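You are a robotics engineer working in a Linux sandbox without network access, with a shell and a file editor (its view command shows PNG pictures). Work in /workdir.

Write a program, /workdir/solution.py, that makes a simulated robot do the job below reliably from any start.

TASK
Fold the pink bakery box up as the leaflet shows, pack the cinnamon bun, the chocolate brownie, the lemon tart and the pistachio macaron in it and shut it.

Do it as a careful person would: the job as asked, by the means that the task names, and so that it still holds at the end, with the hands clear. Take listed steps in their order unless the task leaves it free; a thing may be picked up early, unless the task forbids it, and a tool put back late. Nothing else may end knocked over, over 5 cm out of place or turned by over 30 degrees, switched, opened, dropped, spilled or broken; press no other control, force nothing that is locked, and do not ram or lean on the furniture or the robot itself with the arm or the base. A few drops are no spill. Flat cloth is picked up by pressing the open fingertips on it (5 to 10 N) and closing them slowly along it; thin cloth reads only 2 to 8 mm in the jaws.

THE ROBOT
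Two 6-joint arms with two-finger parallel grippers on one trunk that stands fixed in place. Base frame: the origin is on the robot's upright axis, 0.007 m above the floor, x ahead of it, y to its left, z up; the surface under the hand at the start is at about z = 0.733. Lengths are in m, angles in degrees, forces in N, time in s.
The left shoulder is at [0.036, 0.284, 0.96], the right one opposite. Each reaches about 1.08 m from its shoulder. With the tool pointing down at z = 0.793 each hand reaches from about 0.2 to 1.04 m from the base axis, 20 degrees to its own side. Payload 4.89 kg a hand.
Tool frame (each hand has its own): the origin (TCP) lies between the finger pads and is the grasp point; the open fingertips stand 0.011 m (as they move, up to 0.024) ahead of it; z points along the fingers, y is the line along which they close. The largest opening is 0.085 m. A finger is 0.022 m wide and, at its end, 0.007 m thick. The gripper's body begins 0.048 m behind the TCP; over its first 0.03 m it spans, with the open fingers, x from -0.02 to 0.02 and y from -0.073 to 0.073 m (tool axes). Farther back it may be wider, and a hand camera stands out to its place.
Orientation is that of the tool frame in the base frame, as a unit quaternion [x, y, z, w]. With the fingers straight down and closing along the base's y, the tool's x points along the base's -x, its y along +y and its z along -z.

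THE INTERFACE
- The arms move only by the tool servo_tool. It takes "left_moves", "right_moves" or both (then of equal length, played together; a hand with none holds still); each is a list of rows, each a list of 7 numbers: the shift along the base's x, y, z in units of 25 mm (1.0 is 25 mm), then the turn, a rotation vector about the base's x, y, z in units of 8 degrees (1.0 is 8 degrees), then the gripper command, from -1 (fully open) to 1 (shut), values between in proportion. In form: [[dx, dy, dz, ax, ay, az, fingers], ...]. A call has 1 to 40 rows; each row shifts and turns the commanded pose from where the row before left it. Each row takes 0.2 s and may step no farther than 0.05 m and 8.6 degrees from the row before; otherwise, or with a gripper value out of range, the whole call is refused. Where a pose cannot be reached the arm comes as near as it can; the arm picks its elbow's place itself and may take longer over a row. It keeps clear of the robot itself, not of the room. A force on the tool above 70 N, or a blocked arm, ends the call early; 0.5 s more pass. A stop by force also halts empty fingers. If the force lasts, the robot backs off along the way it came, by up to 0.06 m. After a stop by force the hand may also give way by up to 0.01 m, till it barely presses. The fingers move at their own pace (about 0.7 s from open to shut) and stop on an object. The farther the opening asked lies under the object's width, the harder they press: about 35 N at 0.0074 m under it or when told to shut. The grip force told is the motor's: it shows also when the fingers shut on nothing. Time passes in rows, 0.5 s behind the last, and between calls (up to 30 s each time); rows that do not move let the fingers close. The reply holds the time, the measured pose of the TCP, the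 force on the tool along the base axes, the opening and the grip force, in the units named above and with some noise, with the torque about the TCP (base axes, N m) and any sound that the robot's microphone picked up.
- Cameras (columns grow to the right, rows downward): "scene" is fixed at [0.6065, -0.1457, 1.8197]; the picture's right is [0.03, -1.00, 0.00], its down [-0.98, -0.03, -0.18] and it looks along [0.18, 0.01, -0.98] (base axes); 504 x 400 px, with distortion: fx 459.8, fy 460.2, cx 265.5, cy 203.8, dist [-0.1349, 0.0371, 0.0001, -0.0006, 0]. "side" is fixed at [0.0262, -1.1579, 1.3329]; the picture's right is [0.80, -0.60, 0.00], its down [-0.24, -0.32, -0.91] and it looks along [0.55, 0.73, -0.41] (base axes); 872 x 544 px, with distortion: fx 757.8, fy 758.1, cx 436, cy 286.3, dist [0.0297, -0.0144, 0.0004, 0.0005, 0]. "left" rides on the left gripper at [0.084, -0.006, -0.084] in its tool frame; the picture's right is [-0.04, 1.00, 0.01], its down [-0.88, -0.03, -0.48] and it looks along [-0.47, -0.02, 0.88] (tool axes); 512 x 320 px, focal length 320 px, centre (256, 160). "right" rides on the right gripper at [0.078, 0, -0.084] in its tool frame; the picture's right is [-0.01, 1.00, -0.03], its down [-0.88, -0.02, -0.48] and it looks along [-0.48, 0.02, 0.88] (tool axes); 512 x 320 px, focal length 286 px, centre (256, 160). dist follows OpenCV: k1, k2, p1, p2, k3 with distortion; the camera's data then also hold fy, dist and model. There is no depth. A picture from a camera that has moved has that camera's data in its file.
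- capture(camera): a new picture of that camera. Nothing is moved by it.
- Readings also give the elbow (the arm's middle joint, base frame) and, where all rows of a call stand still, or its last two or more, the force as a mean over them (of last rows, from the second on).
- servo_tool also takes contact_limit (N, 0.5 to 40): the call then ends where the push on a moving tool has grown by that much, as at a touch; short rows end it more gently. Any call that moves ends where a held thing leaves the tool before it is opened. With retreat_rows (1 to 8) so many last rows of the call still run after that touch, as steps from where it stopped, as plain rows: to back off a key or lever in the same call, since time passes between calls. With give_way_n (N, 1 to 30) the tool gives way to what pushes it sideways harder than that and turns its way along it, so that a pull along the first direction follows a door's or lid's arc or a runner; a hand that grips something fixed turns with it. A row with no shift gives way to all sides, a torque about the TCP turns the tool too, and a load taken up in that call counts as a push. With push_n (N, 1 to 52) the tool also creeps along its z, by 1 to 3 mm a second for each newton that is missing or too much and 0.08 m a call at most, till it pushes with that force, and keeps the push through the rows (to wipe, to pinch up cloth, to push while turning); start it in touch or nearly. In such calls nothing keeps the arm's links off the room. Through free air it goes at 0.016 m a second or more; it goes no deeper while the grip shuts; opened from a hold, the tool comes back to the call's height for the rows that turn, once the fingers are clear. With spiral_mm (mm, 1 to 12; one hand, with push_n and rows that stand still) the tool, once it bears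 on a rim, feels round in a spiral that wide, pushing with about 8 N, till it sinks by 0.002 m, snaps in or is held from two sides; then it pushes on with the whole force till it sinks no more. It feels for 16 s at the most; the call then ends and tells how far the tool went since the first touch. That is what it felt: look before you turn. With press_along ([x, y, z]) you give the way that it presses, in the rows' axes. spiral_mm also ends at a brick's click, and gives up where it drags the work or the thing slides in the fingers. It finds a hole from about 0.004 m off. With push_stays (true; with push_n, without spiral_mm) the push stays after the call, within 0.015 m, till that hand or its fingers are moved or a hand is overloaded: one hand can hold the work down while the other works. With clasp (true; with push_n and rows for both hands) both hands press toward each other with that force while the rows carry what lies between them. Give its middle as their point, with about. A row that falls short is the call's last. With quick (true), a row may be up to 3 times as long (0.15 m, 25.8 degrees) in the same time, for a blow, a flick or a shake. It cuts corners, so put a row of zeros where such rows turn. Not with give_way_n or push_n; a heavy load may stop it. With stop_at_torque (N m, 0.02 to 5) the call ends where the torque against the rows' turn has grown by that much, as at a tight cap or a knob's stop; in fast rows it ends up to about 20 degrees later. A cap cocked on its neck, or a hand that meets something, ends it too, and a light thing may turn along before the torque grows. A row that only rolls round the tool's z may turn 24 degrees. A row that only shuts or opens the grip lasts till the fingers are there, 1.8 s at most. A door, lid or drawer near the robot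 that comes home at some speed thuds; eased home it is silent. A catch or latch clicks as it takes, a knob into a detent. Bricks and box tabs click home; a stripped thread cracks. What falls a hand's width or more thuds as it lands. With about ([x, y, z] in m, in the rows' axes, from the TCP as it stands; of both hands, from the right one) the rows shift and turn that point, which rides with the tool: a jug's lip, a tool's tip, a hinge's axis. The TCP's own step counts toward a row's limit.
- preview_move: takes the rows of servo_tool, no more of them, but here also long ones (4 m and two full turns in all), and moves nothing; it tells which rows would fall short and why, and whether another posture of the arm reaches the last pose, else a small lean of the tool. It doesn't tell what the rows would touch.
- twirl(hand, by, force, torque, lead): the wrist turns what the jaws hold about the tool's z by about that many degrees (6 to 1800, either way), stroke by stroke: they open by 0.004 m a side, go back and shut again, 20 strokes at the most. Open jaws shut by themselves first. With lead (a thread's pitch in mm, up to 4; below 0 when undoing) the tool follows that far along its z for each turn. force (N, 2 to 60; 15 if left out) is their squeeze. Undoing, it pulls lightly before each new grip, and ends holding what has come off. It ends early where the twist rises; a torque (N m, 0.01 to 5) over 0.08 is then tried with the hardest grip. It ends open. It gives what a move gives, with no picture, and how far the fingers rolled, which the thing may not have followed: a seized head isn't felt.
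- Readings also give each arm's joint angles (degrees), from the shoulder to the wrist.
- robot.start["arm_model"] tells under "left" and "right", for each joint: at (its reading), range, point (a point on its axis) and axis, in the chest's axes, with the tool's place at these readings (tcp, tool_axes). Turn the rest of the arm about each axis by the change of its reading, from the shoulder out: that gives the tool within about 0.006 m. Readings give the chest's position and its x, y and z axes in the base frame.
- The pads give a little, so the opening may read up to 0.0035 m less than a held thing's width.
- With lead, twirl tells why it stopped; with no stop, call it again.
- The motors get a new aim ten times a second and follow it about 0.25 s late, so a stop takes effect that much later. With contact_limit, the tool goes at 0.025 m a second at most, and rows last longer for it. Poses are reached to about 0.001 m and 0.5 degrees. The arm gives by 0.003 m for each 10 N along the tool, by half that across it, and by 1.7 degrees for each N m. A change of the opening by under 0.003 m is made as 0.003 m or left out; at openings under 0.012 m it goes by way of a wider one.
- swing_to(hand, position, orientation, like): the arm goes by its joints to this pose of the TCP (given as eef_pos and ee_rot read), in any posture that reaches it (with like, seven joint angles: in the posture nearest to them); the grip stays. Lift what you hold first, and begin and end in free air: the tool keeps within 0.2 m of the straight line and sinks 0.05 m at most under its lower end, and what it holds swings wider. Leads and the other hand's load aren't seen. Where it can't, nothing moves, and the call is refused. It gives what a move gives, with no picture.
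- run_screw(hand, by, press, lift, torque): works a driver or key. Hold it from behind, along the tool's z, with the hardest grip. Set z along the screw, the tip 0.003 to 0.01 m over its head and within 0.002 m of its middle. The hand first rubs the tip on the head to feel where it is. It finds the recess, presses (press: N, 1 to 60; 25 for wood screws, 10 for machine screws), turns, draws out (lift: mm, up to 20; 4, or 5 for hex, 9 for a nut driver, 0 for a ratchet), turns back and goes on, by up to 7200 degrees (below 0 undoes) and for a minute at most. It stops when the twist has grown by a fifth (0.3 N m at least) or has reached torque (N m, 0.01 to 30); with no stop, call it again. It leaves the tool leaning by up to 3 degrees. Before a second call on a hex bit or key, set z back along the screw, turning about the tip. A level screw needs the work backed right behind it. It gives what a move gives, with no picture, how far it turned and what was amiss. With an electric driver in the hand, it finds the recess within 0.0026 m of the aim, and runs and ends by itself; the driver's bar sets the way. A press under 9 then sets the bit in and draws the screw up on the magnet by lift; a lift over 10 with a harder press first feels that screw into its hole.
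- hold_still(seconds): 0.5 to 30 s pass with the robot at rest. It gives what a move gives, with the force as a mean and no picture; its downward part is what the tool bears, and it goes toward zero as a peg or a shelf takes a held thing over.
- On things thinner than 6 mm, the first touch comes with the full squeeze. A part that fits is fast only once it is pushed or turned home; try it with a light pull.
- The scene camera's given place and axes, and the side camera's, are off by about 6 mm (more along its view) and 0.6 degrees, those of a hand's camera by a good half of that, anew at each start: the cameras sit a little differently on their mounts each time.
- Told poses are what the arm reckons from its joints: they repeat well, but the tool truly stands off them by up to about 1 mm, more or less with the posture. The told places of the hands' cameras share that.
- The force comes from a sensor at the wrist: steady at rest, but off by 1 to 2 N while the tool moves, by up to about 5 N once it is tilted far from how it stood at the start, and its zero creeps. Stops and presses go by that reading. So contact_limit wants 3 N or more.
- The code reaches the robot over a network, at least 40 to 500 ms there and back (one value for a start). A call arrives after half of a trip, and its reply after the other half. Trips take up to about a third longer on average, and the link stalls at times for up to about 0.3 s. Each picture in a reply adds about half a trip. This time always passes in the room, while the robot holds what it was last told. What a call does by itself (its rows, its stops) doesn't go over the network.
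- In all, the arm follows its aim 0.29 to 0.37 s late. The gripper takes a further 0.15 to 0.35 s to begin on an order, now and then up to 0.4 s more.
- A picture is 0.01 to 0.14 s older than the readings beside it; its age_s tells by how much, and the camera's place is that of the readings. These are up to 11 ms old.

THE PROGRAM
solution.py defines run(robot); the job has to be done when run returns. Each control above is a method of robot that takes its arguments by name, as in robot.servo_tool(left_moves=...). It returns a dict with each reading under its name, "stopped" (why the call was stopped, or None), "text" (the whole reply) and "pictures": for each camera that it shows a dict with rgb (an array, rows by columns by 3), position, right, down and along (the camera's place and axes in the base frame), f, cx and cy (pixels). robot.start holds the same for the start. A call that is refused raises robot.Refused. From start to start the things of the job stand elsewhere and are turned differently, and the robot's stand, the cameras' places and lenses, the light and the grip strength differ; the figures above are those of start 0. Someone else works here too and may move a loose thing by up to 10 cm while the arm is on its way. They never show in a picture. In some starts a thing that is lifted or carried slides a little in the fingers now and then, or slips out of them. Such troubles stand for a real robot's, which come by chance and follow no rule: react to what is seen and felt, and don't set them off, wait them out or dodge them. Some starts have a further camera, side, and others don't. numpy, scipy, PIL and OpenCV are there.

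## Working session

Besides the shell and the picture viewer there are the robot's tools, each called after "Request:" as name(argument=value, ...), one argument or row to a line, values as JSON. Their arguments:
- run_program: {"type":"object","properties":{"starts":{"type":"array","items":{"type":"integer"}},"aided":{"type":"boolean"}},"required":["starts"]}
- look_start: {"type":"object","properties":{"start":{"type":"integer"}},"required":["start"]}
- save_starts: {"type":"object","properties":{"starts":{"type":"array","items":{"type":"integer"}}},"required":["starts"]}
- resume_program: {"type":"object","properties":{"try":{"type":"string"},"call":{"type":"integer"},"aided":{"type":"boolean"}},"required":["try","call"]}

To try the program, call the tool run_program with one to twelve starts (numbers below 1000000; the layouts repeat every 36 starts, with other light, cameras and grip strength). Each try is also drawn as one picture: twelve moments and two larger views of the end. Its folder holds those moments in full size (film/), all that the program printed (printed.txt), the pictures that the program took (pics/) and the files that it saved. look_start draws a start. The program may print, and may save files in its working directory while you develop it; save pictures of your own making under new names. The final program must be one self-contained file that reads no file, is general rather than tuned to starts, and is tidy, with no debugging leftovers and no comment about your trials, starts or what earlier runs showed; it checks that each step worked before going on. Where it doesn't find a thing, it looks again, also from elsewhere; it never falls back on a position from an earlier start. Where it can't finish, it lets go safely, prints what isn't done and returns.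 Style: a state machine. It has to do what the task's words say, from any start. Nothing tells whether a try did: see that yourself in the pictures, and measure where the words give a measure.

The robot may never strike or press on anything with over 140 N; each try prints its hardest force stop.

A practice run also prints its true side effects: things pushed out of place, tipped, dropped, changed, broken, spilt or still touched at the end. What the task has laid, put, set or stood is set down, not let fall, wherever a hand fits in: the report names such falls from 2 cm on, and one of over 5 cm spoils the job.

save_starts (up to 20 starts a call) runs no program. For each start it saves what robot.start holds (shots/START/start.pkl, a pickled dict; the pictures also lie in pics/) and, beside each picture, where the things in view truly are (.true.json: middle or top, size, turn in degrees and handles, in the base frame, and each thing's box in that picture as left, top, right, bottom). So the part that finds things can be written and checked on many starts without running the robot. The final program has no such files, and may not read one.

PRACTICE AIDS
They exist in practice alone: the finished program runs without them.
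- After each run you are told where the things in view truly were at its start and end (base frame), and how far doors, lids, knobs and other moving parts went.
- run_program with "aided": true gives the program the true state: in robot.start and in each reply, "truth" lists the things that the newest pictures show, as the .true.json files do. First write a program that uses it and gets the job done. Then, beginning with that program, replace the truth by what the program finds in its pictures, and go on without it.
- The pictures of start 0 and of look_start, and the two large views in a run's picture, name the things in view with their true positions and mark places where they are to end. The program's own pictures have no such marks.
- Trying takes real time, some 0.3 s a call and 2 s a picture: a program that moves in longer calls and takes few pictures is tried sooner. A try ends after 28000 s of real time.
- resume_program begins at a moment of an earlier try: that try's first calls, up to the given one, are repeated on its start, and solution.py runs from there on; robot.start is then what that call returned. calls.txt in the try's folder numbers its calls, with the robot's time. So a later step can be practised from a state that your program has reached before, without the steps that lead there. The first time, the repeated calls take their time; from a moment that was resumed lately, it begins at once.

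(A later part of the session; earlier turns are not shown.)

```bash
cd /workdir && cat src/e_pastry.py src/g_run.py; cat dev/b.sh dev/hook.py dev/sm.sh
```

```text
# ---------------------------------------------------------------- pastries

Pastry = namedtuple('Pastry', 'width height square hue tint strokes stroke_width radius level')
ICING = [[(-18.5, 12), (-12, -11), (-6, 13), (0, -13), (6, 13), (12.5, -11), (18.5, 12)]]
ALMONDS = [[(-11.5, -10), (-10, -10)], [(-2, 10), (-2, 11.5)], [(9.5, -4), (10.5, -3)]]
SPOT = [[(0, 0), (0, 0)]]
PASTRIES = {
    'cinnamon bun': Pastry(52, 28, False, (0.34, 0.37), (0, 0, 1), ICING, 3, 21, 26),
    'chocolate brownie': Pastry(46.5, 24, True, (0.4, 0.25), (0.5, 0.5, 0), ALMONDS, 8, 20, 24),
    'lemon tart': Pastry(53, 21, False, (0.23, 1.05), (0, -0.5, 1), SPOT, 12, 20, 20),
    'pistachio macaron': Pastry(46.5, 26, False, (-0.03, 0.5), (-2, 2.4, -0.4), SPOT, 47, 31, 12),
}
LIKENESS = 0.5


def mark_pattern(pastry, yaw):
    """The pattern, one mm to a pixel, by which a pastry is known from above."""
    size = 2 * pastry.radius + 1
    fine = np.zeros((5 * size, 5 * size), np.float32)
    for stroke in pastry.strokes:
        points = np.array(stroke) @ [[sin(yaw), cos(yaw)], [cos(yaw), -sin(yaw)]] + pastry.radius
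        cv2.polylines(fine, [np.int32(np.round(5 * points + 2))], False, 1, 5 * pastry.stroke_width)
    return cv2.GaussianBlur(cv2.resize(fine, (size, size), interpolation=cv2.INTER_AREA), (0, 0), 1.3)


def search_pastry(view, pastry, around, reach):
    """How like the pastry the best match near a place is, and the frame of that match's underside."""
    steps = np.arange(-reach - pastry.radius, reach + pastry.radius + 1.0)
    colour = view.plan(around, steps, steps, pastry.level)
    span = np.arange(-pastry.radius, pastry.radius + 1)
    disc = np.float32(np.hypot(span, span[:, None]) <= pastry.radius)
    disc /= disc.sum()

    def mean(image, weights=1):
        return cv2.matchTemplate(np.float32(image), np.float32(disc * weights), cv2.TM_CCORR)

    def likeness(yaw):
        pattern = mark_pattern(pastry, yaw)
        pattern -= np.sum(disc * pattern)
        _, score, _, (j, i) = cv2.minMaxLoc(gain * mean(tinted, pattern / np.sqrt(np.sum(disc * pattern ** 2))))
        return score, i - reach, j - reach, yaw

    tinted = np.maximum(colour @ pastry.tint, 0)
    red, yellow = (mean(colour[..., i] - colour[..., i + 1]) - hue for i, hue in enumerate(pastry.hue))
    gain = np.exp(-(red / 0.4) ** 2 - (yellow / (0.25 + pastry.hue[1])) ** 2)
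    gain /= np.sqrt(mean(tinted ** 2) - mean(tinted) ** 2 + 0.004)
    best = max(map(likeness, range(0, 360, 360 if pastry.strokes is SPOT else 8)))
    score, u, v, yaw = max(likeness(best[3] + more) for more in range(-4, 5, 2))
    return score, around.moved(u, v, 0, yaw)


def footing(box, board, place):
    """A place, put at the height of what bears a pastry there: the tray, the board or the table."""
    on_board = np.all(abs(board.from_base(place.origin))[:2] < BOARD[:2] / 2 + 5)
    return Frame([*place.origin[:2], box.origin[2] + (CARD if in_tray(box, place) else BOARD[2] * on_board)])


def in_tray(box, place):
    return np.all(abs(box.from_base(place.origin))[:2] < 80)


def pastry_points(pastry, place, box):
    """Points on a pastry's skin, in the box's frame."""
    ring = np.array([arc(U, V, angle) for angle in range(0, 360, 15)])
    if pastry.square:
        ring /= abs(ring).max(axis=1, keepdims=True)
    skin = [ring * pastry.width / 2 * out + pastry.height * up * W for out, up in ((1, 0.4), (1, 1), (0.4, 1))]
    return box.from_base(place.to_base(np.vstack(skin)))


def clearance(points, positions, axes, gap):
    """How far the gripper, in each of several poses, keeps from the nearest of these points."""
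    tip, half = finger_length(gap), gap / 2
    parts = [((-11, half, tip - 42), (11, half + 13, tip)), ((-19, 0, -50), (19, half + 28, tip - 42)),
             ((-22, 0, -80), (22, 73, -48)), ((-57, 0, -260), (45, 45, -78)), ((45, 0, -125), (106, 24, -78))]
    local = (points - positions[:, None]) @ axes
    local[..., 1] = abs(local[..., 1])
    return np.min([np.maximum(low - local, local - high).max(axis=2).min(axis=1) for low, high in parts], axis=0)


def grasp(pastry, foot, heading, lean):
    """The jaws round a pastry that stands at foot; a positive lean raises the camera."""
    rotation = stance(heading, heading, lean)
    z, tip = rotation.apply(W), 5.5 + 8 * sin(abs(lean))
    return at(foot + pastry.height / 2 * W + z * (tip - pastry.height / 2) / z[2], rotation, pastry.width - 4)


SLOTS = [np.array([u, v, CARD]) for u in (33, -33) for v in (-36, 35)]
HEADINGS, LEANS = np.arange(0, 360, 15), (0, 12, -12, 22, 30, 38)
CARRY = 70.0
Transfer = namedtuple('Transfer', 'merit name hand lean take slot put')


def rate_grasps(box, hand, pastry, foot, headings, lean, gap, obstacles):
    """The margin, in reach, in roll or in room, that each heading of a grasp leaves, and the wrist's rolls."""
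    poses = [grasp(pastry, foot, heading, lean) for heading in headings]
    positions = np.array([pose.position for pose in poses])
    axes = np.array([pose.rotation.as_matrix() for pose in poses])
    reach, roll, joints = posture(hand, box.to_base(positions + 90 * W), box.rotation.as_matrix() @ axes)
    room = [cdist(box.from_base(joint) - 90 * W, obstacles).min(axis=1) / 3 - 18 for joint in joints]
    return np.min([reach - 3, (170 - abs(roll)) / 2, clearance(obstacles, positions, axes, gap), *room], axis=0), roll


def plan_transfer(box, angles, places, name):
    """The hand, the grasp and the slot with which a pastry gets into the tray most safely."""
    pastry, foot = PASTRIES[name], box.from_base(places[name].origin)
    others = np.vstack([pastry_points(PASTRIES[other], places[other], box) for other in places if other != name])
    walls = transform(folded(angles)[RIMS.panel], RIMS.point)[::2]
    obstacles = np.vstack([others, walls[walls[:, 2] > 15]])
    takes = places[name].yaw - box.yaw + np.arange(0, 360, 90) if pastry.square else HEADINGS
    swing = abs((HEADINGS - takes[:, None] + 180) % 360 - 180)
    options = []
    for hand, lean in product(HANDS, LEANS):
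        taking, first_roll = rate_grasps(box, hand, pastry, foot, takes, lean, pastry.width + 20, obstacles)
        for slot in SLOTS:
            putting, last_roll = rate_grasps(box, hand, pastry, slot, HEADINGS, lean, pastry.width + 10, obstacles)
            room = np.linalg.norm((others - slot)[:, :2], axis=1).min() - pastry.width / 2
            merits = (np.minimum(taking[:, None], 8) + np.minimum(putting, 8) + 3 * min(room - 4, 0)
                      - abs(lean) / 12 - swing / 90 - 99 * (abs(last_roll - first_roll[:, None]) + swing > 240))
            i, j = np.unravel_index(merits.argmax(), merits.shape)
            options.append(Transfer(merits[i, j], name, hand, lean, takes[i], slot, HEADINGS[j]))
    return max(options, key=lambda option: option.merit)


# ------------------------------------------------------- the state machine

State = namedtuple('State', 'action arguments fallback', defaults=((), None))
STATES = {
    'find the blank': State(Job.find_blank),
    'place the blank': State(Job.place_blank, fallback='find the blank'),
    'raise the near side': State(Job.raise_side, [NEAR]),
    'raise the far side': State(Job.raise_side, [FAR]),
    'turn the far back ear': State(Job.turn_back_ear, [FAR]),
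    'turn the near back ear': State(Job.turn_back_ear, [NEAR]),
    'turn the far front ear': State(Job.turn_front_ear, [FAR]),
    'turn the near front ear': State(Job.turn_front_ear, [NEAR]),
    'raise the front wall': State(Job.raise_front),
    'roll the front wall': State(Job.roll_front),
    'lock the front wall': State(Job.lock_front, fallback='roll the front wall'),
    'place the tray': State(Job.place_tray),
    'square the far back ear': State(Job.square_ear, [FAR]),
    'square the near back ear': State(Job.square_ear, [NEAR]),
    'raise the back wall': State(Job.raise_back, [245]),
    'bend the near wing': State(Job.bend_rim, [NEAR]),
    'bend the far wing': State(Job.bend_rim, [FAR]),
    'bend the flap': State(Job.bend_rim, [0]),
    'lay the lid flat': State(Job.lay_lid_flat),
    'crease the near wing': State(Job.crease_wing, [NEAR]),
    'crease the far wing': State(Job.crease_wing, [FAR]),
    'raise the lid': State(Job.raise_back, [203]),
    'find the pastries': State(Job.find_pastries),
    'choose a pastry': State(Job.choose_pastry, fallback='find the pastries'),
    'pick the pastry up': State(Job.pick_pastry, fallback='find the pastries'),
    'pack the pastry': State(Job.pack_pastry, fallback='find the pastries'),
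    'check the contents': State(Job.check_contents, fallback='find the pastries'),
    'lower the lid': State(Job.lower_lid),
    'shut the lid': State(Job.shut_lid, fallback='lower the lid'),
}
FOLLOWING = dict(zip(STATES, [*list(STATES)[1:], None]))
TRIES = 4


def run(robot):
    job, state, failures, troubled = Job(robot), 'find the blank', Counter(), False
    while state:
        action, arguments, fallback = STATES[state]
        try:
            if troubled:
                job.let_go()
                if state != 'find the blank':
                    job.find_box_again()
            state, troubled = action(job, *arguments) or FOLLOWING[state], False
        except (Failed, robot.Refused) as trouble:
            print(f'Could not {state}: {trouble}.')
            failures[state] += 1
            if failures[state] == TRIES:
                with suppress(Failed, robot.Refused):
                    job.let_go()
                print('Not done:', ', '.join(list(STATES)[list(STATES).index(state):]) + '.')
                return
            state, troubled = fallback or state, True
    print('The box is folded, packed and shut.')
#!/bin/bash
# b.sh [extra python]: development build
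cd /workdir; cat src/[a-z]_*.py dev/hook.py dev/extra.py > solution.py; echo "$1" >> solution.py; python3 -c "import ast;ast.parse(open('/workdir/solution.py').read())"


# ======================= development only
import pickle, time, traceback
np.set_printoptions(precision=1, suppress=True, linewidth=200)
AB = {'right side':'RS','left side':'LS','right front ear':'RFE','left front ear':'LFE','right back ear':'RBE','left back ear':'LBE','front wall':'FW','wall top':'WT','inner wall':'IW','back wall':'BW','lid':'LID','lid flap':'FLAP','right lid wing':'RW','left lid wing':'LW'}
def log(*a, both=False):
    for n in ('log.txt', 'sum.txt')[:1 + both]:
        with open(n, 'a') as f: print(*a, file=f)
fm = lambda x, d=0: ','.join(f'{v:.{d}f}' for v in np.round(x, d) + 0.0)
class Proxy:
    def __init__(s, robot):
        s.robot, s.start, s.Refused = robot, robot.start, robot.Refused
        s.n = 0; s.ang = {}; s.shown = {}; s.T = {}; s.job = None; s.clock = 0; s.note(robot.start)
    def note(s, r):
        s.T.update({t['name']: t for t in r.get('truth', [])}); s.clock = r.get('clock', s.clock)
        s.ang.update({AB[n[16:]]: t['now'] for n, t in s.T.items() if 'now' in t and n[16:] in AB})
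    def err(s):
        b = s.T.get('pink bakery box'); f = s.job.box
        return f"[{fm(f.from_base(np.array(b['centre']) * 1000) - [0, 0, 1.5])} {(b['yaw'] - f.yaw) % 360 - 180:.0f} {b['tilt']}]".replace('-0 ', '0 ') if b else ''
    def news(s, shown):
        new = {k: v for k, v in s.ang.items() if abs(v - shown.get(k, 0)) > (1.4 if shown is s.shown else 2.4)}; shown.update(new); e = s.err()
        out = (e if e != shown.get('box') else '') + ' ' + ' '.join(f'{k}{v:.0f}' for k, v in new.items()); shown['box'] = e
        for n, t in s.T.items():
            if 'box' not in n and 'centre' in t:
                c = np.array(t['centre']) * 1000
                if np.linalg.norm(c - shown.setdefault(n, c)) > 2.5: out += f" {n.split()[-1]}({fm(s.job.box.from_base(c))})" + (f"t{t['tilt']}" if t.get('tilt') else ''); shown[n] = c
        return out
    def call(s, name, kw):
        r = getattr(s.robot, name)(**kw); s.n += 1; s.note(r); A = s.job.arms; out = f'#{s.n} {s.clock:.0f}s '
        if name == 'capture':
            c = kw['camera']; out += c
            pickle.dump(dict(camera=c, picture=r['pictures'][c], T=s.T, ang=s.ang, state=s.state, box=(s.job.box.origin, s.job.box.yaw), angles=s.job.angles, mounts=s.job.mounts, reading={k: v for k, v in A.reading.items() if k[:4] in ('left', 'righ')}), open(f'v{s.n:03d}_{c}.pkl', 'wb'))
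        else:
            old, A.reading = A.reading, r
            for h in HANDS:
                if h + '_moves' in kw: out += f"{h[0].upper()}({fm(A.tip(h))}) F({fm(A.force(h))}) g{A.gap(h):.0f}/{A.squeeze(h):.0f} "
            A.reading = old
            if r['stopped']: out += 'STOP '
            if r['stopped'] and 'contact_limit' not in kw: log('   stop:', r['stopped'][:70], both='left the tool' not in r['stopped'])
            out += ' '.join(l for l in r['text'].split('\n') if 'heard' in l)
        log(out, s.news(s.shown)); return r
    def servo_tool(s, **kw): return s.call('servo_tool', kw)
    def hold_still(s, **kw): return s.call('hold_still', kw)
    def capture(s, **kw): return s.call('capture', kw)
def plain(x):
    if isinstance(x, Frame): return ('#F', x.origin, x.yaw)
    if isinstance(x, View): return ('#V', x.camera, x.picture)
    if isinstance(x, tuple) and hasattr(x, '_fields'): return ('#N', type(x).__name__, [plain(y) for y in x])
    if isinstance(x, dict): return {k: plain(v) for k, v in x.items()}
    if isinstance(x, list): return [plain(v) for v in x]
    return x
def rich(x, mounts):
    if isinstance(x, tuple) and len(x) == 3 and isinstance(x[0], str) and x[0][0] == '#':
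        return Frame(*x[1:]) if x[0] == '#F' else View(x[1], x[2], mounts) if x[0] == '#V' else globals()[x[1]](*[rich(y, mounts) for y in x[2]])
    if isinstance(x, dict): return {k: rich(v, mounts) for k, v in x.items()}
    if isinstance(x, list): return [rich(v, mounts) for v in x]
    return x
class Halt(BaseException): pass
def short(name): return '_'.join(w for w in name.split() if w not in ('the', 'a', 'wall'))
class DevJob(Job):
    def __init__(s, robot):
        P = Proxy(robot); super().__init__(P); P.job = s; s._resume = None; s._sum = {}; s._notes = []; P.state = ''
        if RESUME:
            d = pickle.load(open(f'/workdir/runs/{RESUME[0]}/st{RESUME[1]}.pkl', 'rb')); P.n = RESUME[1]; P.ang = d['ang']; P.T = {**d['T'], **P.T}
            s.mounts.update(d['job'].pop('mounts')); s.__dict__.update(rich(d['job'], s.mounts)); s.arms.__dict__.update(rich(d['arms'], s.mounts)); s._resume = RESUME[2] if len(RESUME) > 2 else d['state']; P.news(s._sum); P.news(P.shown)
    def follow(s, fit):
        before = s.box; o = dict(calibrate='blank' in s.robot.state)
        try: return super().follow(fit)
        finally:
            share = fit.share
            if share < 0.6: s._notes.append(f'{share:.0%}')
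            log(f'   locate {fm(before.from_base(s.box.origin))} {s.box.yaw - before.yaw:.1f} share {share:.2f}', s.robot.err(), *([f'{c[0]}({fm(v, 1)})' for c, v in s.mounts.items() if v.any()] if o.get('calibrate') else []))
    def check(s, view, hinge, *a):
        try: super().check(view, hinge, *a)
        finally: s._notes.append(f'~{s.angles[hinge]:.0f}')
    def spot(s, view, name, *a):
        score, place = super().spot(view, name, *a); t = s.robot.T.get(name)
        e = f"({fm(s.box.from_base(place.origin)[:2] - s.box.from_base(np.array(t['centre']) * 1000)[:2])})" if t else ''
        log('   spot', name.split()[1], view.camera, f'{score:.2f}', fm(s.box.from_base(place.origin)), e)
        if s.robot.state[:4] in ('choo', 'pack'): s._notes.append(f'{score:.2f}{e}')
        return score, place
    def after(s, state, ang): pass
def wrapped(name, action):
    def act(s, *a):
        if s._resume: state, s._resume = s._resume, None; return state
        P = s.robot; P.state = short(name); n = P.n
        pickle.dump(dict(state=name, ang=P.ang, T=P.T, job=plain({k: v for k, v in s.__dict__.items() if k not in ('robot', 'arms') and k[0] != '_'}), arms=plain({k: v for k, v in s.arms.__dict__.items() if k not in ('robot', 'reading')})), open(f'st{n}.pkl', 'wb'))
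        if P.state == UNTIL: raise Halt()
        log('==', P.state)
        try: return action(s, *a)
        except (Failed, P.Refused) as e:
            log('   FAILED', e); s._notes.append(f'FAILED {e}'); FAILS.append(e)
            if len(FAILS) > MAXFAILS: raise Halt()
            raise
        finally:
            t = s.transfer
            if P.state == 'choose_pastry' and P.n > n: s._notes.insert(0, f'{t.name.split()[1]} {t.hand[0]}{t.lean} m{t.merit:.0f}')
            if P.state == 'pick_pastry_up': s._notes.append(f'g{s.arms.gap(t.hand):.0f}/{s.arms.squeeze(t.hand):.1f}')
            log(f'{P.state}#{n}', *s._notes, P.news(s._sum), both=True); s._notes.clear(); s.after(P.state, P.ang); P.state = 'recover'
    return act
for _n, _s in STATES.items(): STATES[_n] = _s._replace(action=wrapped(_n, _s.action))
RESUME = None; UNTIL = None; FAILS = []; MAXFAILS = 99; Job = DevJob; _run = run
def run(robot):
    try: _run(robot)
    except Halt: pass
    except Exception: log(traceback.format_exc(), both=True)
#!/bin/bash
cd /workdir; date; N=${1:-$(ls runs | tail -1 | cut -d_ -f1)}; for D in $(ls -dv runs/${N}_*); do echo "--- ${D#runs/}: $(sed 's/  */ /g; s/ $//' $D/sum.txt | tr '\n' '|')"; done
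```

```bash
cd /workdir && sed -n 1,290p src/f_job.py
```

```text
# ----------------------------------------------------------------- the job

class Job:
    """The states of the job. Each does one step, checks it and raises Failed if it has not worked."""

    def __init__(self, robot):
        self.robot, self.arms = robot, Arms(robot)
        self.mounts, self.angles, self.places = {}, {}, {}
        self.overview = self.edge = self.board = self.transfer = None
        self.pinching = self.locked = self.carrying = False

    @property
    def box(self):
        return self.arms.frame

    # ---- looking

    def look(self, camera):
        return View(camera, self.robot.capture(camera=camera)['pictures'][camera], self.mounts)

    def look_from(self, hand, pose):
        self.arms.travel(hand, pose)
        return self.look(hand)

    def look_over(self, hand, point=(0, 0, 0), distance=200):
        self.park(*set(HANDS) - {hand})
        return self.look_from(hand, overlooking(self.box, hand, point, distance))

    def park(self, *hands):
        """Takes hands up and back, out of the scene camera's way and out of each other's."""
        for hand in hands:
            here, place = self.arms.aim(hand).position, self.box.from_base(PARKING[hand])
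            if np.linalg.norm(here - place) > 20:
                self.arms.rise(hand, max(170 - here[2], 0))
                self.arms.travel(hand, Pose(place, stance(-self.box.yaw), OPEN))

    def follow(self, fit):
        if fit.share < 0.35:
            raise Failed('the box is not seen as expected')
        self.arms.frame = fit.frame

    def locate(self, views, **options):
        self.follow(fit_box(views, self.box, self.angles, **options))

    def find_box(self, **options):
        """Searches the whole table for the box, from the scene camera and failing that from the hands."""
        self.park(*HANDS)
        for camera in ('scene', 'right', 'left'):
            view = self.look_over(camera, distance=400) if camera in HANDS else self.look(camera)
            fit = fit_box([view], search_box(view, self.box, self.angles), self.angles, **options)
            if fit.share > 0.35:
                self.arms.frame = fit.frame
                return view
        raise Failed('the box is nowhere to be seen')

    def find_box_again(self):
        self.locate([self.find_box(), self.look_over('left')])
        self.park('left')

    def check(self, view, hinge, angle, tolerance=15):
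        """Checks that a hinge stands at about this angle, and follows the box if it has slid."""
        fit = fit_fold([view, self.look('scene')], self.box, self.angles, hinge, angle)
        self.follow(fit)
        self.angles.update({name: fit.angles[name] for name in fit.angles if name in ('back', hinge)})
        if abs(self.angles[hinge] - angle) > tolerance:
            raise Failed(f'the fold stands at {self.angles[hinge]:.0f} degrees instead of {angle}')

    # ---- the flat blank

    def find_blank(self):
        self.mounts.update({camera: np.zeros(6) for camera in ('scene',) + HANDS})
        self.arms.frame = Frame(WORKPLACE)
        self.overview = self.find_box(searches=(20, 10, 5, 2), height=5)

    def place_blank(self):
        """Feels the table's height and slides the blank to where both arms can work on it."""
        arms, rotation = self.arms, stance(0, 180, 6)
        self.park('left')
        views = [self.overview, self.look_from('right', at((-60, -90, 210), stance(70, 200, 10), OPEN)),
                 self.look_from('right', at((-20, -70, 150), rotation, OPEN))]
        self.locate(views, searches=(25, 12, 5, 2), height=15, calibrate=True)
        arms.move('right', at((-20, -70, 20), rotation, 0, 5))
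        if not arms.move('right', at((-20, -70, -15), rotation), step=2, contact_limit=3):
            raise Failed('the hand did not meet the blank')
        arms.frame = self.box.moved(w=arms.tip('right', x=HALF_FINGER)[2] - CARD)
        self.locate(views, searches=(5, 2), calibrate=True)
        self.edge = search_table_edge(self.overview, self.box)
        self.board = search_board(self.overview, self.edge)
        place, press = place_for_blank(self.edge, self.board, self.box), at((-20, -70, -5), rotation, rows=4)
        for _ in range(5):
            way = self.box.from_base(place.origin) * (1, 1, 0)
            if np.linalg.norm(way) < 7:
                break
            arms.move('right', shifted(press, 20 * W, 2), press)
            arms.move('right', shifted(press, way * (0.3, 0.6, 0)), shifted(press, 1.2 * way), step=3)
            arms.rise('right', 25)
            arms.frame = self.box.moved(*0.85 * way)
            self.locate([self.look('scene')], searches=(45, 22, 10, 5, 2))
        arms.rise('right', 80)
        views = [self.look_from(hand, at((u, v, 170), turned, OPEN)) for hand, u, v, turned in (
            ('right', -40, -75, rotation), ('right', -40, -160, PRYING),
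            ('left', -70, 130, PINCHING), ('left', -20, 110, HOLDING))]
        self.locate(views + [self.look('scene')], searches=(15, 8, 4, 2, 1), calibrate=True)
        if np.linalg.norm(self.box.origin - place.origin) > 14:
            raise Failed('the blank has not come to its place')

    # ---- sides and ears

    def pry(self, hand, pad, width, lifts, push):
        """Works a flat panel's edge up by the friction of one pad; returns the table's height as felt."""
        arms, outward = self.arms, pad(1, 0).position - pad(0, 0).position

        def felt(axis):
            return (arms.aim(hand).position - pad(0, 0).position) @ axis

        def lifted(angle):
            arms.move(hand, pad(width + 8, table + 3, 2), pad(width + 6, table - 0.5, 2),
                      pad(width + 3, table - 0.5, 2))
            unloaded = arms.force(hand)
            if not arms.move(hand, pad(width - 14, table - 0.5), step=1.5, contact_limit=5):
                raise Failed("the finger did not meet the card's edge")
            depth, more = felt(outward), 3.0
            for _ in range(5):
                depth -= more
                arms.move(hand, pad(depth, table - 0.5, 2))
                more = min(2.5, 0.28 * (push - (arms.force(hand) - unloaded) @ outward))
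                if more < 0.4:
                    break
            arms.move(hand, *[pad(depth + width * (cos(a) - 1), table + width * sin(a))
                              for a in np.linspace(3, angle, angle // 5 + 1)], Pose(rows=4))
            loaded = arms.force(hand)
            arms.move(hand, pad(width + 8, table + 0.88 * width * sin(angle), 3))
            return np.linalg.norm(loaded - arms.force(hand)) > 2

        arms.move(hand, pad(width - 15, 14, 4))
        if not arms.move(hand, pad(width - 15, -6), step=1.5, contact_limit=3):
            raise Failed('the finger did not meet the card')
        table = felt(W) - CARD
        arms.move(hand, pad(width - 15, table + 8), pad(width + 8, table + 8, 2))
        for lift in lifts:
            for _ in range(3):
                if lifted(lift):
                    break
        return table

    def raise_side(self, side):
        """Pries a side up and holds it far over, so that it stays nearly upright when it springs back."""
        arms, width, rotation = self.arms, 53.5, leaning(90 - 90 * side, 3.5) * PRYING

        def pad(out, w, rows=1, v=45):
            return at((side * (86.5 + out), v, w), rotation, OPEN, rows, y=-side * OPEN / 2)

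        def over(angle):
            return pad(41.5 * cos(angle) + 1.5 * sin(angle), table + 1.5 + 41.5 * sin(angle) - 1.5 * cos(angle), v=-5)

        arms.hold_down('left', (3, 78, 6), HOLDING, 40)
        arms.travel('right', pad(width - 15, 90, v=-30))
        if self.angles.get(('side', side), 0) < 15:
            table = self.pry('right', pad, width, (20, 40), 14)
        else:
            table = 0
            arms.move('right', pad(width + 8, 70, 2, -5))
        arms.move('right', pad(width + 6, table + 2, 3, -5), Pose(),
                  *[pad(width * cos(a) - 1, table + width * sin(a) - 12, v=-5) for a in np.linspace(16, 90, 13)])
        arms.move('right', *[over(a) for a in (100, 110, 120, 130, 139)])
        arms.wait(30)
        arms.move('right', *[over(a) for a in (115, 90, 60)], pad(25, 90, 2, -5))
        self.check(self.look_from('right', facing((55 * side, -50, 30), PRYING)), ('side', side), 80)

    def sweep_ear(self, hand, side, end, rotation, start, seconds):
        """Sweeps an ear round until it nearly lies on its side wall; it springs back to a right angle."""
        arms, hinge = self.arms, (88 if self.locked else 91, 88, 0)

        def behind(angle, w=19):
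            tip = np.interp(angle, (20, 110), (46, 40)) * arc(V, -U, angle) + 14 * arc(U, V, angle) + hinge + w * W
            return at(tip * (side, end, 1), rotation)

        arms.travel(hand, behind(start, 90))
        arms.move(hand, behind(start), step=30)
        arms.move(hand, *[behind(a) for a in np.arange(158, start + 8, -14.4)[::-1]], Pose(rows=5 * seconds))
        arms.move(hand, *[behind(a) for a in (130, 105, 80, 65)], behind(65, 90))
        self.check(self.look_from(hand, facing((60 * side, 85 * end, 30), rotation)), ('ear', side, end), 88)

    def turn_back_ear(self, side):
        self.arms.hold_down('left', (3, 78, 6), HOLDING, 40)
        self.angles['side', side] = 75
        self.sweep_ear('right', side, BACK, stance(90), -32, 1.6)

    def turn_front_ear(self, side):
        """Turns a front ear in, and then pushes its side upright until the ears stand on the base."""
        arms = self.arms
        if side == FAR:
            hand, rotation, v = 'right', stance(90, 180, 10), 0
            arms.hold_down('left', (-60, 185, 5), BESIDE, 30)
        else:
            hand, rotation, v = 'left', BESIDE, 70
            arms.hold_down('right', (0, -48, 5), stance(90, -90, 18), 35)
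            arms.let_up('left')
        self.sweep_ear(hand, side, FRONT, rotation, -32, 1.6)
        arms.move(hand, at((125 * side, v, 90), rotation, rows=5), at((125 * side, v, 42), rotation, rows=4))
        met = arms.move(hand, at((88 * side, v, 42), rotation), step=3, contact_limit=5)
        arms.move(hand, at((122 * side, v, 42), rotation, rows=6), at((122 * side, v, 95), rotation, rows=2))
        if not met:
            raise Failed('the side is not standing')
        self.angles['side', side] = 80

    # ---- the front wall

    def raise_front(self):
        """Pries the front wall's long strip up so far that a finger gets under it."""
        arms = self.arms

        def pad(out, w, rows=1, lean=20):
            return at((0, 148.5 + out, w), leaning(90, 3.5) * stance(0, 180, lean), OPEN, rows, y=OPEN / 2)

        arms.hold_down('right', (0, -48, 5), stance(90, -90, 18), 35)
        arms.travel('left', pad(38, 90))
        table = self.pry('left', pad, 53.5, (36, 48), 13)
        arms.move('left', pad(60, table + 2, 3), pad(50, table + 2, 2), *[
            pad(110.5 * cos(a) - 59, table + 110.5 * sin(a) - 17, lean=np.interp(a, (30, 70), (20, 28)))
            for a in np.linspace(12, 86, 14)])
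        arms.move('left', *[at((0, v, w), PINCHING, OPEN, 3, y=OPEN / 2) for v, w in ((152, 85), (204, 60))],
                  at((0, 165, 130), ROLLING, OPEN, 3))
        self.angles['top'] = 18
        self.check(self.look_from('left', facing((0, 150, 30), ROLLING)), 'front', 32, 12)

    def roll_front(self):
        """Rolls the front wall over the ears while the right hand keeps the sides upright by the back ears."""
        arms, astride = self.arms, stance(90, -90, 10)

        def finger(*points):
            return [at((0, v, w), ROLLING) for v, w in points]

        def outer(v, w, gap=OPEN, lean=0.0, rows=1):
            return at((0, v, w), leaning(90, lean) * PINCHING, gap, rows, y=gap / 2)

        arms.let_up('right')
        arms.travel('right', at((0, -92, 100), astride, 80))
        arms.move('right', *[at((0, -92, w), astride, gap, 4) for w, gap in ((60, 80), (54, 72), (49, 62), (38, 62))])
        if 'inner' not in self.angles:
            arms.travel('left', at((0, 222, 130), ROLLING, 0, 4), at((0, 222, 48), ROLLING, 0, 4))
            arms.move('left', *finger((191, 49), (177, 64), (161, 77), (144, 88), (126, 97), (106, 104)))
            arms.move('left', *finger((92, 103), (76, 99), (65, 92), (56, 83), (50, 71), (47, 58), (47, 49),
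                                      (50, 41), (54, 35), (59, 30), (62, 28)), step=5)
            arms.wait(8)
            arms.move('left', *finger((50, 41), (48, 58), (60, 85), (90, 125)), step=12)
            self.angles.update(front=48, top=48, inner=48)
        arms.travel('left', outer(145, 115, rows=4), outer(145, 30, lean=10, rows=4))
        arms.move('left', *[outer(93 + 53 * cos(a), 53 * sin(a) - 10, lean=10 + 0.7 * (a - 45))
                            for a in (45, 55, 65, 75, 85, 90)])
        self.pinching = True
        arms.move('left', outer(93, 43, 50, 41, 5), Pose(rows=2), outer(93, 43, 46, 28, 3))
        for bend, w in ((90, 40), (105, 34), (120, 28), (135, 23), (150, 19), (165, 17), (180, 16)):
            span = 39 * arc(W, -V, bend) + CARD / 2 * arc(V, W, bend) + (0, -8.5, 54.6 - w)
            gap, lean = min(np.linalg.norm(span), 46), bearing(-span[1], span[2]) * (bend < 180)
            arms.move('left', outer(93, w, gap, lean, 3))
            if arms.squeeze('left') > 15 and arms.gap('left') > 35:
                raise Failed('the wall has jammed in the jaws')
        arms.move('left', PINCH, Pose(rows=3))
        if arms.squeeze('left') < 5 or arms.gap('left') > 20:
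            raise Failed('the rolled wall is not between the jaws')

    def lock_front(self):
        """Presses the rolled wall down, easing and renewing the pinch on it, until its tabs click in."""
        arms, rotation = self.arms, stance(90, -90, 35)
        arms.move('right', shifted(arms.aim('right'), 70 * W, 5))
        arms.move('right', at((40, -20, 110), rotation, 0, 5),
                  *[at((64, v, w), rotation, rows=3) for v, w in ((25, 85), (94.5, 85), (94.5, 64))])
        for _ in range(10):
            if arms.clicks or arms.force('right')[2] > 52:
                break
            arms.move('right', shifted(arms.aim('right'), -3.5 * W, 2))
            if arms.force('right')[2] > 15 and not arms.clicks:
                arms.move('left', Pose(gap=12), Pose(rows=3))
                arms.move('left', Pose(gap=PINCH.gap), Pose(rows=3))
        arms.move('right', at((64, 94.5, 85), rotation, rows=3), at((64, 25, 90), rotation, rows=3),
                  at((20, -40, 140), rotation))
        if not arms.clicks:
            raise Failed("the front wall's tabs have not clicked in")
        self.locked = True
        self.angles.update(front=90, top=85, inner=95)
        for side in (NEAR, FAR):
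            self.angles.update({('side', side): 90, ('ear', side, FRONT): 90})

    # ---- back wall and lid

    def pinch_tray(self, press=0):
        """Holds the tray by its front wall, bearing down by so many mm; returns the pose of the hold."""
        arms = self.arms
        if not self.pinching:
```

```bash
cd /workdir && sed -n 290,530p src/f_job.py; cat runs/043_start9/sum.txt | head -60
```

```text
        if not self.pinching:
            arms.travel('left', shifted(PINCH, 90 * W)._replace(gap=34), PINCH._replace(gap=34, rows=5))
            self.pinching = True
        pinch = Pose(np.r_[arms.aim('left').position[:2], PINCH.position[2]], arms.aim('left').rotation, 1, 3)
        arms.move('left', shifted(pinch, -press * W, 3))
        return pinch

    def release_tray(self):
        if self.pinching:
            self.pinching = False
            self.arms.move('left', Pose(gap=34 if self.locked else 75, rows=3), Pose(rows=3))
            self.arms.rise('left', 100)

    def place_tray(self):
        """Slides the tray, by its front wall, to where the lid and the pastries are handy."""
        arms, place = self.arms, place_for_tray(self.edge, self.board, self.box)
        pinch = self.pinch_tray()
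        arms.travel('right', OVER_LID)
        arms.frame = place
        arms.move('left', pinch._replace(rows=10), step=12)
        self.locate([self.look_from('right', shifted(OVER_LID, -70 * W)), self.look('scene')])

    def square_ear(self, side):
        """Creases a back ear anew, so that it is out of the back wall's way."""
        self.pinch_tray()
        self.sweep_ear('right', side, BACK, stance(90), 50, 6)

    def raise_back(self, radius):
        """Tips the tray so that a finger gets under the lid, and raises lid and back wall with it."""
        arms, pinch, under = self.arms, self.pinch_tray(), behind_lid(17, radius + 6, 4)
        arms.travel('right', at((0, -radius - 190, 170), under.rotation))
        arms.move('left', *[tipped(pinch, a) for a in np.linspace(0, 26, 9)])
        arms.move('right', shifted(under, -70 * V, 4), under)
        arms.move('left', *[tipped(pinch, a) for a in np.linspace(23, 0, 8)])
        arms.move('right', *[behind_lid(a, radius + np.interp(a, (17, 50), (6, 0))) for a in np.linspace(25, 105, 14)])
        arms.wait(8)
        arms.move('right', *[behind_lid(a, radius) for a in range(95, 30, -10)], behind_lid(30, radius + 70),
                  behind_lid(55, 330))
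        self.angles['lid'] = 6
        self.check(self.look_from('right', OVER_LID), 'back', 36, 20)

    def bend_rim(self, side):
        """Twists a wing, or the flap, to a right angle between the jaws; it springs half way back."""
        arms, astride = self.arms, partial(astride_rim, side, 32)
        self.pinch_tray(7)
        arms.travel('right', *[astride_rim(side, a, 0, 45, 60, off=40) for a in (68, *range(62, 31, -5))])
        arms.move('right', astride(0, 45, 20, 5))
        arms.move('right', *[astride(*way, 2) for way in ((15, 52, 15), (30, 60, 12), (50, 70, 9), (70, 82, 6))])
        arms.move('right', *[astride(a, a + 8, 6) for a in np.linspace(80, 110 if side else 100, 5)])
        arms.move('right', *[astride(*way, 2) for way in ((90, 102, 14), (75, 94, 24), (60, 86, 34), (45, 80, 44))])
        arms.move('right', *[astride_rim(side, a, 45, 80, 44) for a in np.linspace(37, 68 if side else 56, 5)])
        self.check(self.look_from('right', OVER_LID), ('wing', side) if side else 'flap', 50, 20)

    def lay_lid_flat(self):
        def on_inside(angle, rows=1):
            up, inward = lid_axes(angle)
            return at(BACK_HINGE + 165 * up + CARD / 2 * inward, leaning(180, 10) * stance(0, 90, min(angle, 15)),
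                      rows=rows, x=HALF_FINGER, y=-7)

        self.pinch_tray()
        self.arms.travel('right', shifted(on_inside(55), 110 * W), on_inside(55, 4),
                         *[on_inside(a) for a in np.linspace(50, 0, 11)], Pose(rows=10))
        self.arms.rise('right', 90)
        self.angles['lid'] = 2
        self.check(self.look_from('right', facing((0, -235, 20), stance(90, -90, 5), 190)), 'back', 0)

    def crease_wing(self, side):
        """Presses a wing down onto the flat lid; it springs back to just past a right angle."""
        arms = self.arms
        self.pinch_tray(7)
        arms.travel('right', shifted(on_wing(side, 25), 90 * W), on_wing(side, 25, 4))
        arms.move('right', *[on_wing(side, a, 3) for a in (35, 50, 65, 80, 95, 110, 125, 140, 152, 164, 175)])
        arms.wait(10)
        arms.move('right', *[on_wing(side, a) for a in range(160, 60, -15)], shifted(on_wing(side, 70), 70 * W, 3))
        self.check(self.look_from('right', facing((20 * side, -235, 20), stance(90, -90, 5))), ('wing', side), 100, 12)

    # ---- packing

    def spot(self, view, name, around, reach):
        """How like a pastry the best match near a place is, and where that match stands."""
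        place = search_pastry(view, PASTRIES[name], footing(self.box, self.board, around), reach)[1]
        return search_pastry(view, PASTRIES[name], footing(self.box, self.board, place), 15)

    def find_pastries(self):
        """Looks over the tray and the board, and then round them until every pastry has been seen."""
        self.release_tray()
        self.park(*HANDS)
        views = [self.look('scene'), self.look_over('left')]
        self.locate(views)
        self.board = search_board(views[0], self.edge)
        middle, scores = self.box.from_base(self.board.origin), dict.fromkeys(PASTRIES, 0)
        for aside in (0 * U, -120 * U, 120 * U, 120 * V):
            views.append(self.look_over('left', middle + aside, 280))
            for view, name in product(views, PASTRIES):
                score, place = self.spot(view, name, self.board.toward(self.box, 0.3), 300)
                if score > scores[name]:
                    scores[name], self.places[name] = score, place
            if min(scores.values()) > LIKENESS:
                return
            views.clear()
        raise Failed(f'the {min(scores, key=scores.get)} is nowhere to be seen')

    def choose_pastry(self):
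        """Plans how the next pastry is to be taken, and goes over it for a close look."""
        waiting = [name for name in PASTRIES if not in_tray(self.box, self.places[name])]
        if not waiting:
            return 'check the contents'
        self.transfer = max((plan_transfer(self.box, self.angles, self.places, name) for name in waiting),
                            key=lambda transfer: transfer.merit)
        name, hand, expected = self.transfer.name, self.transfer.hand, self.places[self.transfer.name]
        self.park(*set(HANDS) - {hand})
        hover = drawn_back(self.taking(), 70)._replace(gap=PASTRIES[name].width + 20, rows=3)
        self.arms.travel(hand, shifted(hover, 25 * W), hover, Pose())
        score, place = self.spot(self.look(hand), name, expected, 60)
        if score < LIKENESS:
            raise Failed(f'the {name} is not where it was seen')
        self.places[name] = place
        twist = ((place.yaw - expected.yaw + 45) % 90 - 45) * PASTRIES[name].square
        if np.linalg.norm(place.origin - expected.origin) > 15 or abs(twist) > 15:
            raise Failed(f'the {name} has moved')
        self.transfer = self.transfer._replace(take=self.transfer.take + twist)

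    def taking(self):
        name = self.transfer.name
        return grasp(PASTRIES[name], self.box.from_base(self.places[name].origin), self.transfer.take, self.transfer.lean)

    def pick_pastry(self):
        """Closes the jaws on the pastry little by little, until they just hold it."""
        arms, name, hand = self.arms, self.transfer.name, self.transfer.hand
        width = PASTRIES[name].width
        around = self.taking()._replace(gap=width + 20)
        arms.move(hand, drawn_back(around, 42)._replace(rows=3))
        if arms.move(hand, around, step=3, contact_limit=3):
            raise Failed(f'the fingers met something beside the {name}')
        arms.move(hand, Pose(gap=width + 5, rows=3))
        self.carrying = arms.grip_gently(hand, width - 15)
        if not self.carrying:
            arms.move(hand, around)
            raise Failed(f'the {name} is not between the jaws')

    def set_down(self, pose):
        """Carries the pastry over the walls to a place, lowers it until it stands and lets go."""
        arms, name, hand = self.arms, self.transfer.name, self.transfer.hand
        pose, height = pose._replace(gap=None), grasp(PASTRIES[name], CARRY * W, 0, self.transfer.lean).position[2]
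        for end in (arms.aim(hand), pose):
            self.carrying = arms.carry(hand, shifted(end, (height - end.position[2]) * W, 6))
            if not self.carrying:
                raise Failed(f'the {name} has slipped out of the jaws')
        if not arms.move(hand, shifted(pose, 8 * W), step=4, contact_limit=3):
            arms.move(hand, shifted(pose, -1.5 * W), step=1.5, contact_limit=3)
        if arms.aim(hand).position[2] > pose.position[2] + 16:
            raise Failed(f'the {name} did not get down to its place')
        self.carrying = False
        arms.move(hand, Pose(gap=arms.aim(hand).gap + 13, rows=3), Pose(rows=2))
        arms.move(hand, drawn_back(arms.aim(hand), 35), shifted(drawn_back(arms.aim(hand), 35), 55 * W), step=15)

    def pack_pastry(self):
        _, name, hand, lean, _, slot, heading = self.transfer
        self.set_down(grasp(PASTRIES[name], slot, heading, lean))
        view = self.look_over(hand)
        self.locate([view])
        self.see_in_tray([view], name)
        return 'choose a pastry'

    def see_in_tray(self, views, name):
        score, place = max((self.spot(view, name, self.box, 70) for view in views), key=lambda match: match[0])
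        if score < LIKENESS:
            raise Failed(f'the {name} is not seen in the tray')
        self.places[name] = place

    def check_contents(self):
        views = [self.look_over('right'), self.look_over('left'), self.look('scene')]
        self.locate(views)
        for name in PASTRIES:
            self.see_in_tray(views, name)

    # ---- shutting

    def lower_lid(self):
        """Brings the lid over with the right hand and leaves that hand on it."""
        arms, holding = self.arms, stance(-90, 100, 45)
        if self.angles['back'] + self.angles['lid'] > 130:
            arms.travel('right', shifted(on_lid(45, 128), 60 * W), on_lid(45, 128, 3), on_lid(64, 128, 4))
            return
        arms.hold_down('left', (0, 82, 65), holding, 12)
        arms.travel('right', behind_lid(55, 330), behind_lid(35, 300), behind_lid(22, 270), behind_lid(22, 203, 3))
        arms.move('right', *[behind_lid(a, 203) for a in np.linspace(29, 90, 9)])
        arms.move('right', *[on_lid(a, np.interp(a, (0, 70), (145, 128))) for a in (10, 20, 30, 40, 50, 58, 64)])
        arms.let_up('left', (0, 12, 16))
        arms.move('left', at((0, 150, 85), holding, rows=3))

    def shut_lid(self):
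        """Tucks the flap in while the right hand props the back wall, and presses the lid home."""
        arms = self.arms

        def prop(v, w, rows):
            return at((0, v, w), stance(90, -90, 30), rows=rows, x=-HALF_FINGER)

        arms.travel('left', at((0, 150, 150), on_flap(26, 47).rotation, rows=3),
                    on_flap(26, 47, 3, 25), on_flap(26, 50, 3), on_flap(25, 56))
        arms.move('right', shifted(arms.aim('right'), (0, -15, 25), 2), prop(-116, 90, 4), prop(-112, 46, 3),
                  prop(-97.5, 46, 3))
        arms.move('left', *[shifted(on_flap(slope, bend), -deeper * V, 3) for slope, bend, deeper in (
            (24, 65, 3), (23, 80, 4), (22, 92, 5), (20, 103, 6), (16, 104, 6), (13, 102, 6), (11, 98, 7))])
        arms.move('right', prop(-104, 46, 2), prop(-104, 90, 2), on_lid(68, 110, 4))
        unloaded = arms.force('right')[2]
        for angle in (78, 82, 86, 90, 91.5):
            arms.move('right', on_lid(angle, 110, 3))
            if angle == 78:
                arms.move('left', *[shifted(arms.aim('left'), way, 3) for way in ((0, 40, 15), (0, 50, 70))])
            if arms.force('right')[2] > unloaded + 10:
                break
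        arms.wait(10)
        arms.rise('right', 120)
        self.park('right')
        self.angles.update({'back': 90, 'lid': 55, 'flap': 87, ('wing', NEAR): 92, ('wing', FAR): 92})
        self.check(self.look_from('left', facing((0, 0, 70), PINCHING, 230)), 'lid', 92, 6)
        self.park('left')

    # ---- after a failure

    def let_go(self):
        """Puts back what is carried and takes both hands off the work."""
        if self.carrying:
            self.set_down(self.taking())
        for hand in HANDS:
            self.arms.let_up(hand)
        self.park('right')
        self.release_tray()
        self.park('left')


find_blank#0 [-9,-8,-2 1 0] 
place_blank#5 [1,0,0 0 0] 
raise_near_side#25 ~79 [1,-1,0 1 0] RS79
raise_far_side#52 ~81 [0,0,0 0 0] LS81
turn_far_back_ear#75 ~86 [1,-2,0 0 0] LBE86 LS74
turn_near_back_ear#82 ~88 [2,-1,0 0 0] RBE87 RS73
turn_far_front_ear#89 ~86 [-2,-2,0 -1 0] LS81 LFE86
turn_near_front_ear#103 ~95 [1,-1,0 0 0] RS79 RFE86
raise_front#117 ~29  FW26 WT14 IW7
roll_front#139 [2,-1,0 0 0] RS92 RFE90 LS92 FW90 WT66 IW114 LFE90
lock_front#163 [4,-1,0 0 0] RS89 LS89 WT81 IW99
place_tray#173 [2,-2,0 0 0] 
square_far_back_ear#178 ~92 [2,-1,0 0 0] LBE94
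square_near_back_ear#185 ~97 [3,0,0 0 0] RBE98
raise_back#192 ~37 [2,-2,0 0 0] LID5
bend_near_wing#202 ~43 [2,-1,0 1 0] RW41
bend_far_wing#213 ~57 [1,-2,0 0 0] LID3 LW58
bend_flap#224 ~46  LID6 FLAP49
lay_lid_flat#236 ~0 [1,-2,0 1 0] LID2
crease_near_wing#242 ~94 [2,-1,0 0 0] RW91
crease_far_wing#251 ~93 [2,-2,0 0 0] LW94
raise_lid#260 ~36 [1,-3,1 0 0] LID7
find_pastries#270 [1,-2,0 0 0] BW38
choose_pastry#281 bun r12 m15 0.58(-2,-1)  
pick_pastry_up#286 g43/2.8  
pack_pastry#302 0.70(-1,1) [1,-1,0 0 0]  bun(36,-36,17)
choose_pastry#310 macaron r12 m12 0.67(-3,0)  
pick_pastry_up#313 g50/5.4  
pack_pastry#317 FAILED the pistachio macaron has slipped out of the jaws   macaron(-41,252,25)
find_pastries#321  
choose_pastry#326 macaron r30 m12 0.68(-1,-2)  
pick_pastry_up#331 g49/3.1  
pack_pastry#335 0.59(-1,0)  BW27 macaron(33,38,16)
choose_pastry#343 tart r22 m8 0.63(-1,-2)  
pick_pastry_up#346 g43/3.0  
pack_pastry#357 FAILED the lemon tart has slipped out of the jaws   tart(0,179,17)t22
find_pastries#362 [1,-2,0 0 0] 
choose_pastry#367 tart r0 m14 0.69(3,-1)  
pick_pastry_up#372 g42/4.2   tart(-3,177,18)t21 board(5,248,6)
pack_pastry#388 0.68(0,0) [1,-1,0 0 0]  tart(-38,-36,13)
choose_pastry#396 brownie l30 m-6 0.80(1,2)  
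pick_pastry_up#401 g43/2.7  
pack_pastry#411 0.82(1,-1) [1,0,0 0 0]  brownie(-33,37,15)
choose_pastry#419  
check_contents#419 [1,-1,0 0 0] 
shut_lid#428 ~92 [1,2,0 0 0] RBE90 BW88 LID92 FLAP87
```

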